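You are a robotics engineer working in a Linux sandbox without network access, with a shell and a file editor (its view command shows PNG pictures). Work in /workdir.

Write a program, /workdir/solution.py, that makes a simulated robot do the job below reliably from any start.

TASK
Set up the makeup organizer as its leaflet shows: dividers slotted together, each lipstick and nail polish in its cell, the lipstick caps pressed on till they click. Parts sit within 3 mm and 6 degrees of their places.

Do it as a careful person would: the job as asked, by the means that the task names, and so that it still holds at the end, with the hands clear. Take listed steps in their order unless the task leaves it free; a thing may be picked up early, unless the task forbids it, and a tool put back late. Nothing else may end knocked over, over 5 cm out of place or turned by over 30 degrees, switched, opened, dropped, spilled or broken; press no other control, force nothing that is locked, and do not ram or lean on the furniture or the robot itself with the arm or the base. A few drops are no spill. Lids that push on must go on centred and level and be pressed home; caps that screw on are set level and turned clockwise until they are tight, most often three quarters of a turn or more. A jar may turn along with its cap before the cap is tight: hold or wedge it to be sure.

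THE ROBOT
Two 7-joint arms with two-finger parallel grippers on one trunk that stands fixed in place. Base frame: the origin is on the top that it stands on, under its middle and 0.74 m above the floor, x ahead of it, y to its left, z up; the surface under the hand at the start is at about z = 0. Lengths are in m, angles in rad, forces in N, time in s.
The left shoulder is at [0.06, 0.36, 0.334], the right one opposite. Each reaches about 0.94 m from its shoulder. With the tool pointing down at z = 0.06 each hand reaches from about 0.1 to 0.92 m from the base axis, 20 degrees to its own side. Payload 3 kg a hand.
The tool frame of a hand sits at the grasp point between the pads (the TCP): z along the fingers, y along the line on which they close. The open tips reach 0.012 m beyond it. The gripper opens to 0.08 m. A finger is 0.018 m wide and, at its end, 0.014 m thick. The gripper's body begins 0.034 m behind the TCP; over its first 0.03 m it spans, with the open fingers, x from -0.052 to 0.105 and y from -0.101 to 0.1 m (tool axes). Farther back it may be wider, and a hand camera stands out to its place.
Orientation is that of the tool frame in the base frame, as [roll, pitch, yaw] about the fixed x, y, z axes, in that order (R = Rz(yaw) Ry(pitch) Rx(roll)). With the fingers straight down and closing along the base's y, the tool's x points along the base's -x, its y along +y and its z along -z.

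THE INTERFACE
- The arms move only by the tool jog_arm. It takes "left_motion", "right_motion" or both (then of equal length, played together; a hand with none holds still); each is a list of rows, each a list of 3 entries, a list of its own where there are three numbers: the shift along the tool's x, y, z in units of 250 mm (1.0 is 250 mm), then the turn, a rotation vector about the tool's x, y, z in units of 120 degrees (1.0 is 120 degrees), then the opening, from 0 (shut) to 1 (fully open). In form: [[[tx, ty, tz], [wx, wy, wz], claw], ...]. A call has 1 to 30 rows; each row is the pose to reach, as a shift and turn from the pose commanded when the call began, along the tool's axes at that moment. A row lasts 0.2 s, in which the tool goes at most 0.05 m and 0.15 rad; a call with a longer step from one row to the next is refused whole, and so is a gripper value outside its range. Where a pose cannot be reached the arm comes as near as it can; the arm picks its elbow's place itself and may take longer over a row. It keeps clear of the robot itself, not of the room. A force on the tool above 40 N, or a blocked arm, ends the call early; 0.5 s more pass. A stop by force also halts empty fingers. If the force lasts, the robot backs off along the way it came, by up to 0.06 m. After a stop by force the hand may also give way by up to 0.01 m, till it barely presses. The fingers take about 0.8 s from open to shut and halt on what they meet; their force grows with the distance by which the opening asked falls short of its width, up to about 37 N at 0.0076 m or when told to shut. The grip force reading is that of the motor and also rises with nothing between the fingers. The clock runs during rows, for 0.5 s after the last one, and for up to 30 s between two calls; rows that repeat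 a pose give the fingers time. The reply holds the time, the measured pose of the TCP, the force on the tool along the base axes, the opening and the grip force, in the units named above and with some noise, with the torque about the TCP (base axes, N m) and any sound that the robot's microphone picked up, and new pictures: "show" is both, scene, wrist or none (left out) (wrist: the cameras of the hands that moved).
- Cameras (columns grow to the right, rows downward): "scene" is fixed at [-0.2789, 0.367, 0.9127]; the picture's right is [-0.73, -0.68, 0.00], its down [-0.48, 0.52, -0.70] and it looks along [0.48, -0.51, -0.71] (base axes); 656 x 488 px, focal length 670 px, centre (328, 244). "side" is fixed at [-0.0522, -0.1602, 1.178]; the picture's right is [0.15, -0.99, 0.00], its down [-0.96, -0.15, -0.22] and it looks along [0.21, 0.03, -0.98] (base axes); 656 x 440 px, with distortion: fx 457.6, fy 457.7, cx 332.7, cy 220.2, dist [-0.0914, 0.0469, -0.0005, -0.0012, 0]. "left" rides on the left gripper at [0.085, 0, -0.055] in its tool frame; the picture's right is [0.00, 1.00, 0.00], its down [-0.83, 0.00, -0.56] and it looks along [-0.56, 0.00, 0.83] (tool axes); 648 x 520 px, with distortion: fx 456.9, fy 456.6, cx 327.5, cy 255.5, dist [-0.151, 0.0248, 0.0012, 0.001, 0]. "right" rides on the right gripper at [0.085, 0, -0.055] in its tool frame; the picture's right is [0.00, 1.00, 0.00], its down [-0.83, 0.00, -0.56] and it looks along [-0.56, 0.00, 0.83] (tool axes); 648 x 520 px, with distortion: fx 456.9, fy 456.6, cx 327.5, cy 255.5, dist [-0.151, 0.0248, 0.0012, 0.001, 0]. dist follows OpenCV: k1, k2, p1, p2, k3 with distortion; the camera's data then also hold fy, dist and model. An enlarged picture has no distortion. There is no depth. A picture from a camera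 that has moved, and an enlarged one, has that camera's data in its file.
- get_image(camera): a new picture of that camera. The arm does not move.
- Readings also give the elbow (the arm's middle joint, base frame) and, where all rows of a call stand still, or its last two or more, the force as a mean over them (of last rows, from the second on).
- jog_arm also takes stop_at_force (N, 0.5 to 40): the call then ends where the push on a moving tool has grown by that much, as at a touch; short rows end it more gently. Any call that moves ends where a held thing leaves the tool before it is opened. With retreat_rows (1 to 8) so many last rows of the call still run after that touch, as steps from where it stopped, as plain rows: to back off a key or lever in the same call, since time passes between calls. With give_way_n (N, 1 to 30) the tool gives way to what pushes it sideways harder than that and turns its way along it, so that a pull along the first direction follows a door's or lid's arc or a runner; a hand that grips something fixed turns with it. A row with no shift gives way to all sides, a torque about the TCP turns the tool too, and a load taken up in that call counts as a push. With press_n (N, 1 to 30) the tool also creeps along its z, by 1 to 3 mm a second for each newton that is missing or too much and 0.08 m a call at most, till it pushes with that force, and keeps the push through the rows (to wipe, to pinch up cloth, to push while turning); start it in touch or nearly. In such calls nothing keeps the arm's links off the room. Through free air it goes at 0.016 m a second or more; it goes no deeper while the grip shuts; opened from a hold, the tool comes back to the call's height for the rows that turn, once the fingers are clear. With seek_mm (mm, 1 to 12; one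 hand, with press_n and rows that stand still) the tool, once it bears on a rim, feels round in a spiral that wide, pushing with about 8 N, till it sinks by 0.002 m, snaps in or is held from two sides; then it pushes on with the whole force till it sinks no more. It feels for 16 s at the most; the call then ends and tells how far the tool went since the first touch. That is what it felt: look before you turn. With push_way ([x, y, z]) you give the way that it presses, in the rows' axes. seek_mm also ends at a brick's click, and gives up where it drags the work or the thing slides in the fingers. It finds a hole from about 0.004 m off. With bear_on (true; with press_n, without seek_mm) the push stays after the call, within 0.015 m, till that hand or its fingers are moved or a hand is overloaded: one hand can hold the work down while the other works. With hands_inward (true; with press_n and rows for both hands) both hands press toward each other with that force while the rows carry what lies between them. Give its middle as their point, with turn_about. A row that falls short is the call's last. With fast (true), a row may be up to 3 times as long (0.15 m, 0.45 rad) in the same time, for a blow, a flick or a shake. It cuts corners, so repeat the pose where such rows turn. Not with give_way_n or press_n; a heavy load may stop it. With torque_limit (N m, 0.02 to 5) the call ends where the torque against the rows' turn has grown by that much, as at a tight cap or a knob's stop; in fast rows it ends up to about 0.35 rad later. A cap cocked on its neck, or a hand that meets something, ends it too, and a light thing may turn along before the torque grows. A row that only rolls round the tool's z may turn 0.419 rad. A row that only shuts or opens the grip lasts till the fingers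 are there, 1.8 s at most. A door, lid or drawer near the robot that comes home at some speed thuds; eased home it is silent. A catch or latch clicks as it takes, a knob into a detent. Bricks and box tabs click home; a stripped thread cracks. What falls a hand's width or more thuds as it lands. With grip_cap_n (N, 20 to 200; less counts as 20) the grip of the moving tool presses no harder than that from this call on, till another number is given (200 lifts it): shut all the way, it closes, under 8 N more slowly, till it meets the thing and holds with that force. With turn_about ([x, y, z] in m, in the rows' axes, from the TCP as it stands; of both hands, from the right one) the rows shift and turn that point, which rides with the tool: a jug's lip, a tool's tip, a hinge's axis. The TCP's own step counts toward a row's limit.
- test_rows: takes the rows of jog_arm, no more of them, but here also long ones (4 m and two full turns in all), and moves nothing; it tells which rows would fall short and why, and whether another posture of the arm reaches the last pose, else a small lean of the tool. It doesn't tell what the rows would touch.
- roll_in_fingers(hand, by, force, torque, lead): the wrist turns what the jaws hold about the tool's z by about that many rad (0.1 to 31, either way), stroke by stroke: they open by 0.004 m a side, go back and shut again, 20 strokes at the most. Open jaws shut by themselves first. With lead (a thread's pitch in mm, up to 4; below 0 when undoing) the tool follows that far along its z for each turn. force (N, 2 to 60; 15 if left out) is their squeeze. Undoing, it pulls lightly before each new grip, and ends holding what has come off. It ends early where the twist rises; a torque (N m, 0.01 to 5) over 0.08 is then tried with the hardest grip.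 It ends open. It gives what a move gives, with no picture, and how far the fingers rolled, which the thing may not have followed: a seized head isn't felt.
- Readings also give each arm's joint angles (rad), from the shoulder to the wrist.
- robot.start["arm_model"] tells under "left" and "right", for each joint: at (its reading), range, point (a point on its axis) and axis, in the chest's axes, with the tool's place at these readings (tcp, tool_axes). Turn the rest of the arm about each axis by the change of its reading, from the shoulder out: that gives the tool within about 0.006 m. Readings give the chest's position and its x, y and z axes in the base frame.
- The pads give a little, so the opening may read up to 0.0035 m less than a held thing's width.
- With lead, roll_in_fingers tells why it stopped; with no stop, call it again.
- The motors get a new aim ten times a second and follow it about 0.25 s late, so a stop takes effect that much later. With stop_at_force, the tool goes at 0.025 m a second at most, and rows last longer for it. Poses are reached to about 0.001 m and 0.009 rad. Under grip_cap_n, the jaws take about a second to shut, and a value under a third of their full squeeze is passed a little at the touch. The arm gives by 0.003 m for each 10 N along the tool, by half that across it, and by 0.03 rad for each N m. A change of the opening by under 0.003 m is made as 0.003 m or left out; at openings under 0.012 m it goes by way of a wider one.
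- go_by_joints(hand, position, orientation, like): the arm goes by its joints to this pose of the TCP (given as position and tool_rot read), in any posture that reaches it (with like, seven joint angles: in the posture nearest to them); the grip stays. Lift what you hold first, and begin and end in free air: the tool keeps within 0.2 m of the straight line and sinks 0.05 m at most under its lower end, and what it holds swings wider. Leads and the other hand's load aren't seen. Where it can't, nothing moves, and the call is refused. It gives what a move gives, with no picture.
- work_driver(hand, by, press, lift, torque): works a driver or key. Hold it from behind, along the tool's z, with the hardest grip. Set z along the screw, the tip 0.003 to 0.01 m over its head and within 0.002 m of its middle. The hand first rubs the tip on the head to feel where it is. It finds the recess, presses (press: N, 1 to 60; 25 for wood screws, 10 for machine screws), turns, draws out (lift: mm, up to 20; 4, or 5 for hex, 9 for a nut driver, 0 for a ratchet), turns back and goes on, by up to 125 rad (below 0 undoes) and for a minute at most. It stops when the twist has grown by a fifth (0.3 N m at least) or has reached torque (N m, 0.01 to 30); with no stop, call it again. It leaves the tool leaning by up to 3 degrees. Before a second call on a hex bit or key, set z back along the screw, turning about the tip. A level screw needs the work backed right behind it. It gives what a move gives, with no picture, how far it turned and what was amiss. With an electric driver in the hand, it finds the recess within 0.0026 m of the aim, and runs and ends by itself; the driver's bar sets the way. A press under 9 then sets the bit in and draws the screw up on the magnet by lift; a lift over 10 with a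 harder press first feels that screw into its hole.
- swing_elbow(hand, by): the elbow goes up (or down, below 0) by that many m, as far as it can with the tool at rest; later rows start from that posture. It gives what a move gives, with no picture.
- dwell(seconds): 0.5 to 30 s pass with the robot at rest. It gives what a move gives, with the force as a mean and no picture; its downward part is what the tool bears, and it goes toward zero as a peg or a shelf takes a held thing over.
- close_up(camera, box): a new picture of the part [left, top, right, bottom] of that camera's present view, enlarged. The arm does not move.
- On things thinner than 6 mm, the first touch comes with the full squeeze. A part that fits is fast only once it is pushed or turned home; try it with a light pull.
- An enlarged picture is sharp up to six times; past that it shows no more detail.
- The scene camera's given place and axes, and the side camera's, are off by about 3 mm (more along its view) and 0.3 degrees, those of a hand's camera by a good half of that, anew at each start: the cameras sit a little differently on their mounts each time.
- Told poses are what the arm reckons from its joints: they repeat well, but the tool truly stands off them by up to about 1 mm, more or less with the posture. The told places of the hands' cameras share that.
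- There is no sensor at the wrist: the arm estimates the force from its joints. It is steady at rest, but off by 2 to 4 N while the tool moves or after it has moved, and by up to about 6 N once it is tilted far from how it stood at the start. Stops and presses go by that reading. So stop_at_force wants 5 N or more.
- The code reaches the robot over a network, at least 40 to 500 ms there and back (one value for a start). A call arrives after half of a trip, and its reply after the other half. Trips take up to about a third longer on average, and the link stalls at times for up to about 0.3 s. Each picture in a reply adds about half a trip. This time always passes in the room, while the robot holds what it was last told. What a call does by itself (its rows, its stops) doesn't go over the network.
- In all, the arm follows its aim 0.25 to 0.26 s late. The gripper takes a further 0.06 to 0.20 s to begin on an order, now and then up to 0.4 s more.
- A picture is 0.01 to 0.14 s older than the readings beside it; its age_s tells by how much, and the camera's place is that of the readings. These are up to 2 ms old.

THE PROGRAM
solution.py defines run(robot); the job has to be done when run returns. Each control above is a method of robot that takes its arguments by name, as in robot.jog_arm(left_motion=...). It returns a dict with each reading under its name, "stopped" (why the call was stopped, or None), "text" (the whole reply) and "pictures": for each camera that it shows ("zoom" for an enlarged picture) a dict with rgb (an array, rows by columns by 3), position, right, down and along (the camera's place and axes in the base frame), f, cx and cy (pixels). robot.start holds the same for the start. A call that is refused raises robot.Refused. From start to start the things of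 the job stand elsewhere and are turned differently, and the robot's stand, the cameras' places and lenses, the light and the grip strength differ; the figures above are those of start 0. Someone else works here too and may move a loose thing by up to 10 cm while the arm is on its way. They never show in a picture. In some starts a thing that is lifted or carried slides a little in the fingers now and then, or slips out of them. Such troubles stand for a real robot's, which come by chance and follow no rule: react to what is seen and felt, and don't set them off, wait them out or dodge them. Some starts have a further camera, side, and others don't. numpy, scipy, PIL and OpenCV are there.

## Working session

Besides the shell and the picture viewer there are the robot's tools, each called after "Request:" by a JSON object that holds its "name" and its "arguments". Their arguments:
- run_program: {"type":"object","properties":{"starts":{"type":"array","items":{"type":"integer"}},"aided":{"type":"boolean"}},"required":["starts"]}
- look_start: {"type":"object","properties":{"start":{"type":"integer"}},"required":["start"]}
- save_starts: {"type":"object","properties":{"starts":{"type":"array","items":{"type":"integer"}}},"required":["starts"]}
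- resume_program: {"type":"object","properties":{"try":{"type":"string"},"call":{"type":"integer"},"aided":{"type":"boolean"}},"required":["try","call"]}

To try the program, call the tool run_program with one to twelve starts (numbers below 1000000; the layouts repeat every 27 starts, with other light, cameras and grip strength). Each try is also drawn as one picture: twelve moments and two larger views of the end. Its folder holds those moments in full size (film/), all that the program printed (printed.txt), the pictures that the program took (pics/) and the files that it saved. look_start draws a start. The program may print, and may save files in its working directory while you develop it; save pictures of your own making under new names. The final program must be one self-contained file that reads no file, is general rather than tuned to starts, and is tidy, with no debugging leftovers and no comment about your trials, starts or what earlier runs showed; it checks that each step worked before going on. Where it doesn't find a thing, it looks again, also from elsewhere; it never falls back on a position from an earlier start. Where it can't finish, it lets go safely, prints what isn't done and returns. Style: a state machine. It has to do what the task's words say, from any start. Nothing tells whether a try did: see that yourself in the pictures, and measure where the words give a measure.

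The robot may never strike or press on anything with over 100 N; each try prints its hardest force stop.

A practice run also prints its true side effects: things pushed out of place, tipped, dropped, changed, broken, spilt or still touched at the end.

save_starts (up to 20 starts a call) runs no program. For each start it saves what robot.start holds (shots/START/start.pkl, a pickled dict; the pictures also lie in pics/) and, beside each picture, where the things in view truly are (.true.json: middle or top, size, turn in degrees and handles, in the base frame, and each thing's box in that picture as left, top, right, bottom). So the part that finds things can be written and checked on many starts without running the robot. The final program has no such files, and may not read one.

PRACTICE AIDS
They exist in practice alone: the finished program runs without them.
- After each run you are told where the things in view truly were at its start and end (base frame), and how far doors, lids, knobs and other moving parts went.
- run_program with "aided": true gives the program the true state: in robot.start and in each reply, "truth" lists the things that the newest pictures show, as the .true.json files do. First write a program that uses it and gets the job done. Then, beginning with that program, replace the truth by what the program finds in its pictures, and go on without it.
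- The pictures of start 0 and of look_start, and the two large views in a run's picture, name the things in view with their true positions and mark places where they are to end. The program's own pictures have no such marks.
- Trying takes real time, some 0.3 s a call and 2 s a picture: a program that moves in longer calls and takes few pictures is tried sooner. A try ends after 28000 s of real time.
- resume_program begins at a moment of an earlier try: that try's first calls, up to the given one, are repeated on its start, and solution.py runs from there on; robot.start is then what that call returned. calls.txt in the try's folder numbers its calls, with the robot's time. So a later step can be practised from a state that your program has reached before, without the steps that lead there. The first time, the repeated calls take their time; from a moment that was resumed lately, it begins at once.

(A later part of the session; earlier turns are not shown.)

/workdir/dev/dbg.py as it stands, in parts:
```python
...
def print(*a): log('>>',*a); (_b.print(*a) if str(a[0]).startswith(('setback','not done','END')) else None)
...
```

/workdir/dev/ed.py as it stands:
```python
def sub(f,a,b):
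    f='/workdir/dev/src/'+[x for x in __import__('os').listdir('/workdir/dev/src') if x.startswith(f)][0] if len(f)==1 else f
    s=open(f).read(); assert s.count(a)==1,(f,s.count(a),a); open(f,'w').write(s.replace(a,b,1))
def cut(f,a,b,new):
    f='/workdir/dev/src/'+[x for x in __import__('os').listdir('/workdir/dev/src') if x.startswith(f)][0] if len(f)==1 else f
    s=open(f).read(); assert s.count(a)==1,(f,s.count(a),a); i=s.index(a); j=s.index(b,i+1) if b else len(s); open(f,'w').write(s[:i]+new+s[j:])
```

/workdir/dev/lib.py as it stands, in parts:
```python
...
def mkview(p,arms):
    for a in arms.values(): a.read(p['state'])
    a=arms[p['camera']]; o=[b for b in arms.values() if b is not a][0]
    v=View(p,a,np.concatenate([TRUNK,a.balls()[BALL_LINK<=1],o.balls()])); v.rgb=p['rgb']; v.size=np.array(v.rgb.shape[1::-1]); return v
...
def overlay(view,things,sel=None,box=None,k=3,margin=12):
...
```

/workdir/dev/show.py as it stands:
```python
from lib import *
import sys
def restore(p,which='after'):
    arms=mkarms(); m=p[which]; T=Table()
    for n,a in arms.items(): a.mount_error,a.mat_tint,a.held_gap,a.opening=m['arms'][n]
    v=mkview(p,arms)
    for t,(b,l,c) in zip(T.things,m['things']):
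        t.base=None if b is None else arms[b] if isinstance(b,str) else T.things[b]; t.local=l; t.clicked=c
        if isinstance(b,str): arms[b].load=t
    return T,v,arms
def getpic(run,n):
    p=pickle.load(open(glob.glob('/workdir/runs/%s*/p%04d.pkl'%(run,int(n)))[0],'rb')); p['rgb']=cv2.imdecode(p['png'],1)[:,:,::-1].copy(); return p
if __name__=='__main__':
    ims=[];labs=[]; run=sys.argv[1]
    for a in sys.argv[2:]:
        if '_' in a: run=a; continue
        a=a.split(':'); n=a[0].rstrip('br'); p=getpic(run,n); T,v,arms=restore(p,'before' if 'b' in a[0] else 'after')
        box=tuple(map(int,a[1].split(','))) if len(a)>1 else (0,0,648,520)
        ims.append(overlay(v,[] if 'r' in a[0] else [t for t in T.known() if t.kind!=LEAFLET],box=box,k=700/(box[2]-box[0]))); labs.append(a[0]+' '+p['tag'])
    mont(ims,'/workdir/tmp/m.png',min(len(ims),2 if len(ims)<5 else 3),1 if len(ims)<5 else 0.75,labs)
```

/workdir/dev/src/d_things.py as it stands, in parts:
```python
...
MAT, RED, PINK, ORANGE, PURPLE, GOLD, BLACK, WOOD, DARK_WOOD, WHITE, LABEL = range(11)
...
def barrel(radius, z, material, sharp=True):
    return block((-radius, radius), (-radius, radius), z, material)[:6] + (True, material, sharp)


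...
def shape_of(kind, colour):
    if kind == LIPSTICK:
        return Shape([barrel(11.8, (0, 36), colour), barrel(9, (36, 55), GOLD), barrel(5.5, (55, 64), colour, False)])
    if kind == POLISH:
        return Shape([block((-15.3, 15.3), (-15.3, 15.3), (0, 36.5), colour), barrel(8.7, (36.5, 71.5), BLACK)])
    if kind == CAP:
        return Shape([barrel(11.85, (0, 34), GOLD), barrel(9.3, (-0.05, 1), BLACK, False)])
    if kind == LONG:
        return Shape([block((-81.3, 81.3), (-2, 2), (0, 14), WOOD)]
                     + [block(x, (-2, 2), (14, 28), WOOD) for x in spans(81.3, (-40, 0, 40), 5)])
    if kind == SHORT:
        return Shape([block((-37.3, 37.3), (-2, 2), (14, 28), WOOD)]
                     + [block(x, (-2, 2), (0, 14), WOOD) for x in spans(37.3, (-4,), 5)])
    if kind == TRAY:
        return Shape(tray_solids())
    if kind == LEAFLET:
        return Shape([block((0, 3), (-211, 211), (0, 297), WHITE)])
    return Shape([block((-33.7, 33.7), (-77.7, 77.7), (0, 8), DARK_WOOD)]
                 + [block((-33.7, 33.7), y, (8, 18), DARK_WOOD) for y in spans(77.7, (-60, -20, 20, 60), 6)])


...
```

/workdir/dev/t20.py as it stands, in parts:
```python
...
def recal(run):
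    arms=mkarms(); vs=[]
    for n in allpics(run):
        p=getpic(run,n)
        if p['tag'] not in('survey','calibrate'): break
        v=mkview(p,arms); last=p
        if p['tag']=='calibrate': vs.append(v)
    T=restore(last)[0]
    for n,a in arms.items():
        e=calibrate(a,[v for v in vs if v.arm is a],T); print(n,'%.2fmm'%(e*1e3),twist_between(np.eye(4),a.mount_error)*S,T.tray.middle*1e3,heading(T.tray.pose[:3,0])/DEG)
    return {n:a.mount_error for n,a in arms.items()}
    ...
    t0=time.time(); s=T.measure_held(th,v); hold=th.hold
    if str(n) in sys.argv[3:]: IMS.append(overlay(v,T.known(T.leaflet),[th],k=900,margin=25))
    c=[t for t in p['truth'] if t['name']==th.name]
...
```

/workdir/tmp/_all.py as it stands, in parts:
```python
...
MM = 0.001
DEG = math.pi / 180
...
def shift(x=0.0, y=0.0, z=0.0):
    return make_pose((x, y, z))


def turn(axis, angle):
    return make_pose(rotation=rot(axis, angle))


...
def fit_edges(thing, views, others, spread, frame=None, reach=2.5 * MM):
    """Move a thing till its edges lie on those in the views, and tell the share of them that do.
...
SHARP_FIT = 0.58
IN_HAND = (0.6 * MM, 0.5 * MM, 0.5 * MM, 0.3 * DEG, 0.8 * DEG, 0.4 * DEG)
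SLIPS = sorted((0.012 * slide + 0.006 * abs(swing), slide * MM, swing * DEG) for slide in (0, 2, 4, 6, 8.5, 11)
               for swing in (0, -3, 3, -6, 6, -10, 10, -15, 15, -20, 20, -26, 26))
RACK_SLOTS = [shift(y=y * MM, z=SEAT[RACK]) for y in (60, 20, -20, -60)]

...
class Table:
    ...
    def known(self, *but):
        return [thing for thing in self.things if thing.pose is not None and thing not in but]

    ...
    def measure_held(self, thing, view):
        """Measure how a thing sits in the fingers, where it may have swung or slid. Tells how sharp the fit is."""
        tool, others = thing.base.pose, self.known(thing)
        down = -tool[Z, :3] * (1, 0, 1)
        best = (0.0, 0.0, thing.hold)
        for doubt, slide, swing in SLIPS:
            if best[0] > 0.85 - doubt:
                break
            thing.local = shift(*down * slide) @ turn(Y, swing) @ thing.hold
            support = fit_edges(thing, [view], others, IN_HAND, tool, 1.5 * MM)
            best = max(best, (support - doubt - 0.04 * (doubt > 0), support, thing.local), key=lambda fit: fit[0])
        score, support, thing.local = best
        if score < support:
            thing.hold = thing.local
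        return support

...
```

View /workdir/tmp/m.png

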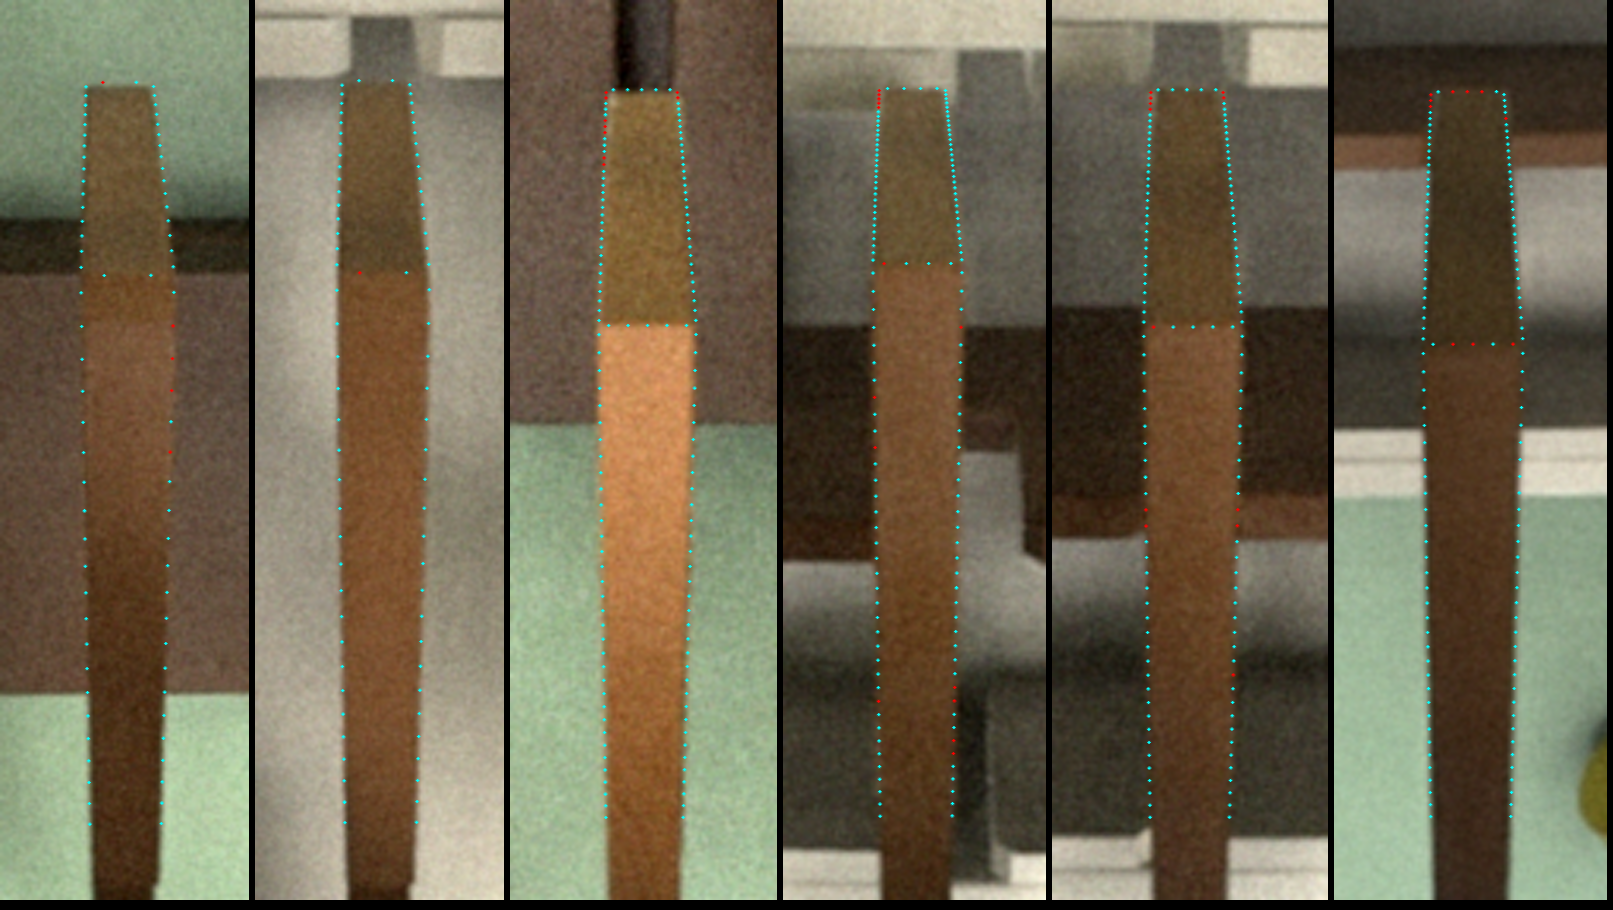

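```bash
cd /workdir/dev && cat > /tmp/e.py <<'EOF'
from ed import *
sub('/workdir/dev/show.py',"    v=mkview(p,arms)\n","")
sub('/workdir/dev/show.py',"    return T,v,arms","    return T,mkview(p,arms),arms")
sub('/workdir/dev/t20.py',"k=900,margin=25","k=500,margin=25")
sub('/workdir/dev/t20.py',"910-len","510-len")
EOF
PYTHONPATH=. python3 /tmp/e.py; python3 t20.py 013_start4 160  | cut -c1-100| tail -9; python3 t20.py 013_start2 292 213 267 285 292 | cut -c1-100 | grep  " l g \| r t \| l t "
```

```text
117 c r t divider s=0.85 0.1s [17.6  0.1 15.6] [-1.  -0.3  1.9] tilt 0.2 1 SLIP
119 i r t divider s=0.74 1.0s [17.2  0.2 17.6] [-0.9  0.8  2. ] tilt 4.2 4 SLIP
122 i r t divider s=0.80 0.2s [17.   0.2 18. ] [-1.2  1.1  1.4] tilt 5.3 5 
142 c r t divider s=0.80 0.1s [17.9  0.1 14.6] [-1.2 -0.   0.9] tilt 0.7 1 
144 i r t divider s=0.72 0.7s [17.7  0.1 14.9] [-0.8  1.4  1.2] tilt 0.8 1 
147 i r t divider s=0.75 0.4s [17.8  0.1 14.5] [-0.4  1.   0.8] tilt 0.7 0 
155 c r t divider s=0.73 0.5s [17.7  0.  14.4] [-1.7  1.   1.2] tilt 0.2 1 
157 i r t divider s=0.75 0.4s [17.7  0.1 14.3] [-1.3  0.3  1.1] tilt 0.8 2 
160 i r t divider s=0.80 0.5s [17.3  0.1 15.1] [-1.6  0.8  1.6] tilt 0.1 1 SLIP
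92 c l g divider s=0.64 0.8s [-21.9   0.   12.6] [ 0.3 -0.3 -0.7] tilt 2.9 0 SLIP
94 i l g divider s=0.71 0.5s [-22.4   0.   12.7] [-0.   0.4 -1. ] tilt 2.3 0 
97 i l g divider s=0.67 0.7s [-22.3  -0.   12.8] [-0.1  0.4 -0.3] tilt 1.5 1 
115 c l t divider s=0.83 0.0s [18.9  0.  14.9] [-0.7 -0.3  0.3] tilt 0.4 0 
117 i l t divider s=0.79 0.2s [19.   0.  14.8] [-0.4 -0.  -0.3] tilt 0.2 0 
120 i l t divider s=0.77 0.3s [18.8 -0.  14.9] [-0.6 -0.2 -0.2] tilt 0.5 1 
146 c r t divider s=0.65 0.9s [15.1 -0.2 16.5] [-0.9 -0.5  0.9] tilt 9.6 1 SLIP
149 i r t divider s=0.53 1.3s [15.  -0.2 16. ] [-1.2  0.   1.6] tilt 9.5 0 
152 i r t divider s=0.69 1.3s [15.9 -0.1 13.7] [-0.8  0.9 -0.9] tilt 0.6 1 SLIP
159 c r t divider s=0.80 0.5s [15.1 -0.1 15.6] [-1.2  0.6  0.8] tilt 2.0 1 SLIP
161 i r t divider s=0.82 0.1s [15.4 -0.2 15.4] [-0.5  0.   1. ] tilt 0.4 0 
164 i r t divider s=0.87 0.0s [14.9 -0.2 15.7] [-1.   0.2  0.5] tilt 1.1 1 
183 c r t divider s=0.82 0.3s [18.6 -0.2 15.8] [-0.3  1.   0.2] tilt 0.6 0 SLIP
185 i r t divider s=0.84 0.0s [18.8 -0.2 15.7] [ 0.3 -0.1  1. ] tilt 0.6 0 
188 i r t divider s=0.86 0.0s [18.7 -0.2 15.8] [ 0.2 -0.2  1.3] tilt 0.2 1 
```

View /workdir/tmp/m.png

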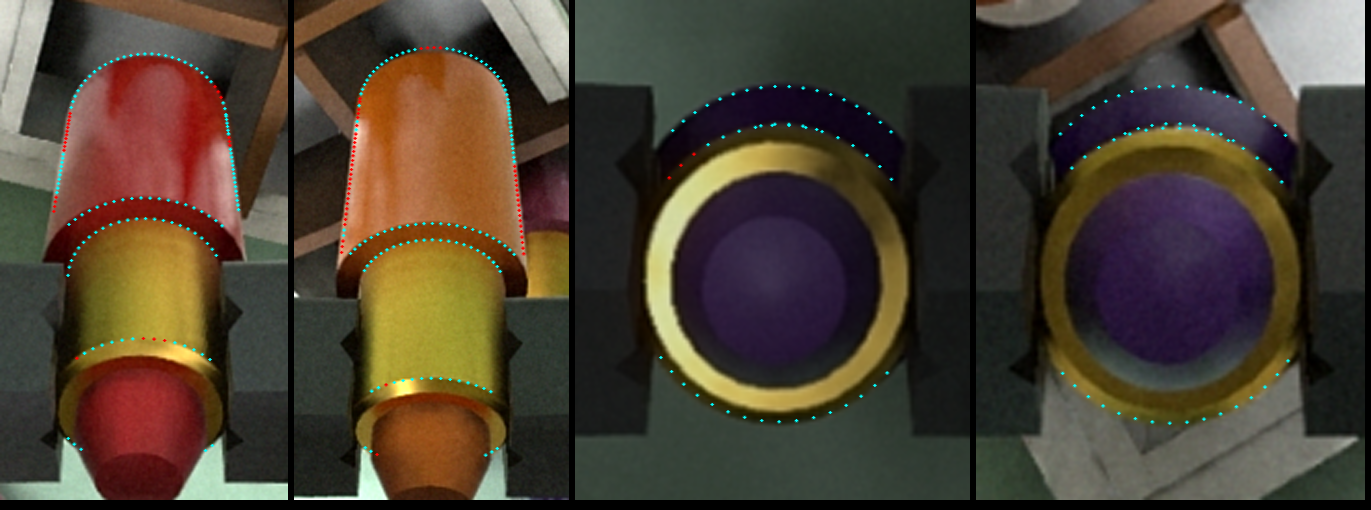

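```bash
cd /workdir/dev && cat > t21.py <<'EOF'
from t20 import *
run=sys.argv[1]; M=recal(run); out=[]
for n in sys.argv[2:]:
    p=getpic(run,n)
    for k in M: p['before']['arms'][k]=(M[k],)+p['before']['arms'][k][1:]
    T,v,arms=restore(p,'before'); a=v.arm; th=a.load; h=th.hold=th.local
    s=fit_edges(th,[v],T.known(th),IN_HAND,a.pose,1.5*MM); out.append(overlay(v,T.known(T.leaflet),[th],box=(290,90,370,520),k=2.3))
    s2=T.measure_held(th,v); out.append(overlay(v,T.known(T.leaflet),[th],box=(290,90,370,520),k=2.3)); print(n,s,s2)
cv2.imwrite('/workdir/tmp/m.png',np.hstack(out))
EOF
python3 t21.py 013_start2 92 146 183
```

```text
left 0.42mm [-1.25   0.217 -1.065  0.014  0.02  -0.064] [298.701 -43.767  16.07 ] 81.41646642733669
right 0.66mm [ 0.458 -2.393  0.792 -0.215  0.224 -0.35 ] [299.204 -43.727  15.991] 81.60689560858991
92 0.5657538285126558 0.6353977090434024
146 0.5274220246535082 0.6496980488300323
183 0.735662909115062 0.822385277066912
```

View /workdir/tmp/m.png

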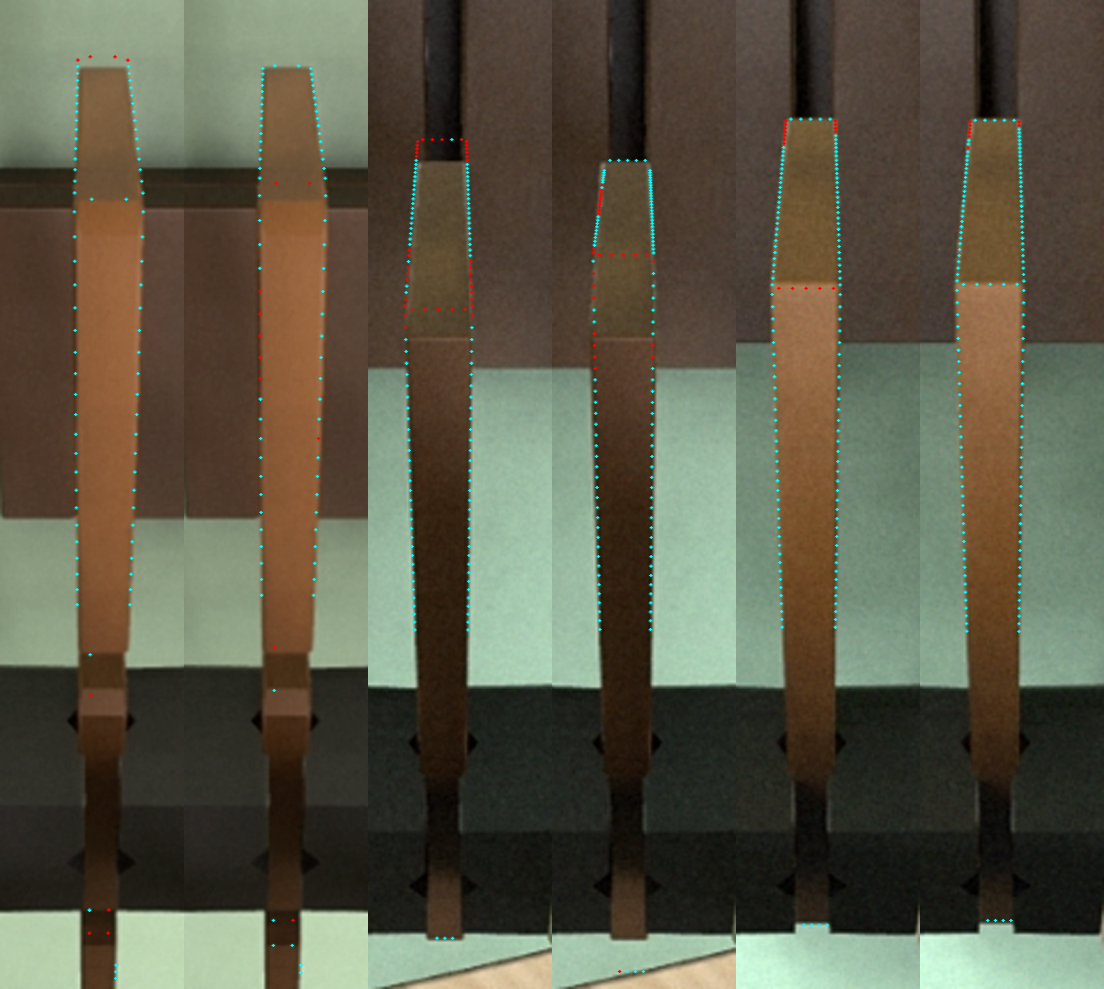

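```bash
cd /workdir/dev && cat > /tmp/e.py <<'EOF'
from ed import *
cut('f','IN_HAND = ','RACK_SLOTS','''IN_HAND = (0.8 * MM, 0.5 * MM, 0.7 * MM, 0.3 * DEG, 1 * DEG, 0.4 * DEG)
SLIPS = sorted((0.012 * slide + 0.02 * abs(across) + 0.006 * abs(swing), slide * MM, across * MM, swing * DEG)
               for slide in (0, 2, 4, 6, 8.5, 11) for across in (0, -2, 2)
               for swing in (0, -3, 3, -6, 6, -10, 10, -15, 15, -20, 20, -26, 26))
''')
sub('f','for doubt, slide, swing in SLIPS:','for doubt, slide, across, swing in SLIPS:')
sub('f','''shift(*down * slide) @ turn(Y, swing)''','''shift(*down * slide + np.cross(down, (0, across, 0))) @ turn(Y, swing)''')
sub('f','0.04 * (doubt > 0)','0.06 * (doubt > 0)')
sub('d','barrel(11.8, (0, 36), colour), barrel(9, (36, 55), GOLD), barrel(5.5, (55, 64), colour, False)','barrel(12, (0, 36), colour), barrel(9, (36, 54), GOLD), barrel(5.5, (54, 64), colour, False)')
EOF
PYTHONPATH=. python3 /tmp/e.py; python3 t20.py 013_start4 160  | cut -c1-100| grep "SLIP"; python3 t20.py 013_start2 380 | cut -c1-100 | grep  "SLIP\|lipst\|cap"
```

```text
96 i r g divider s=0.78 1.6s [-21.8   0.1  15.3] [0.2 0.9 2.2] tilt 0.7 1 SLIP
119 i r t divider s=0.77 2.7s [17.2  0.2 17.9] [-0.9  0.8  2.2] tilt 4.3 4 SLIP
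146 c r t divider s=0.80 1.0s [15.3 -0.2 15.2] [-0.7 -0.5 -0.4] tilt 0.2 1 SLIP
188 i r t divider s=0.86 0.4s [18.6 -0.2 15.9] [ 0.1 -0.2  1.4] tilt 0.2 1 SLIP
207 c r  lipstick s=0.81 0.0s [-3.3  0.3 20.4] [-0.2 -0.1  0.1] tilt 0.2 1 
210 i r  lipstick s=0.81 0.0s [-3.4  0.3 20.6] [-0.8  0.6  0.4] tilt 0.2 0 
213 i r  lipstick s=0.74 0.7s [-3.1  0.3 20.2] [-0.6 -0.1 -0.2] tilt 0.3 0 
234 c l  lipstick s=0.69 0.8s [ 8.4  0.  19.6] [-1.6  0.5  1. ] tilt 0.7 0 
238 i l  lipstick s=0.76 0.4s [ 8.9  0.1 18.2] [-1.1  0.3 -0.4] tilt 1.0 0 
241 i l  lipstick s=0.76 0.5s [ 9.3 -0.2 18. ] [ 0.3  0.3 -0.2] tilt 0.8 0 
259 c r  lipstick s=0.83 0.0s [ 1.2 -0.2 22.2] [-2.  -0.3  1.8] tilt 0.4 0 
264 i r  lipstick s=0.76 0.5s [ 2.  -0.  21.5] [0.2 0.9 0.6] tilt 0.3 1 
267 i r  lipstick s=0.77 0.4s [ 2.9 -0.  20.4] [1.3 0.3 0.2] tilt 0.9 0 
285 c r  lipstick s=0.89 0.1s [-16.8   0.4  15.7] [-1.9  0.3  1.9] tilt 1.4 1 SLIP
289 i r  lipstick s=0.79 0.8s [-15.7   0.   14.2] [-0.7 -0.5  0.3] tilt 1.8 0 SLIP
292 i r  lipstick s=0.93 0.0s [-14.7  -0.1  13.8] [-0.  -0.8 -0.4] tilt 1.0 0 
309 c r  lipstick s=0.72 0.7s [-1.9  0.5 21.2] [-0.2 -0.5 -0.6] tilt 1.7 1 
311 i r  lipstick s=0.75 0.5s [-1.8  0.4 21.1] [-0.  -0.3  0.1] tilt 1.5 1 
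314 i r  lipstick s=0.69 1.3s [-1.5  0.5 20.9] [ 0.7 -1.4 -0.1] tilt 0.7 1 
338 c r stick cap s=0.87 0.1s [ 4.2  0.  12.8] [-0.6  0.1 -0.1] tilt 84.6 90 SLIP
342 i r stick cap s=0.86 0.0s [ 4.4 -0.  13.3] [ 0.2  0.6 -0.8] tilt 4.6 1 
345 i r stick cap s=0.89 0.0s [ 4.5 -0.1 13.3] [ 0.2 -0.   0.2] tilt 4.9 1 
369 c r stick cap s=0.87 0.0s [ 5.3 -0.2 11.9] [0.5 0.6 1. ] tilt 89.7 90 
374 i r stick cap s=0.85 0.0s [ 5.2 -0.1 12. ] [-0.2  0.7  1.1] tilt 0.2 0 
377 i r stick cap s=0.85 0.0s [ 5.4 -0.1 11.9] [0.4 0.1 0.6] tilt 0.7 0 
```

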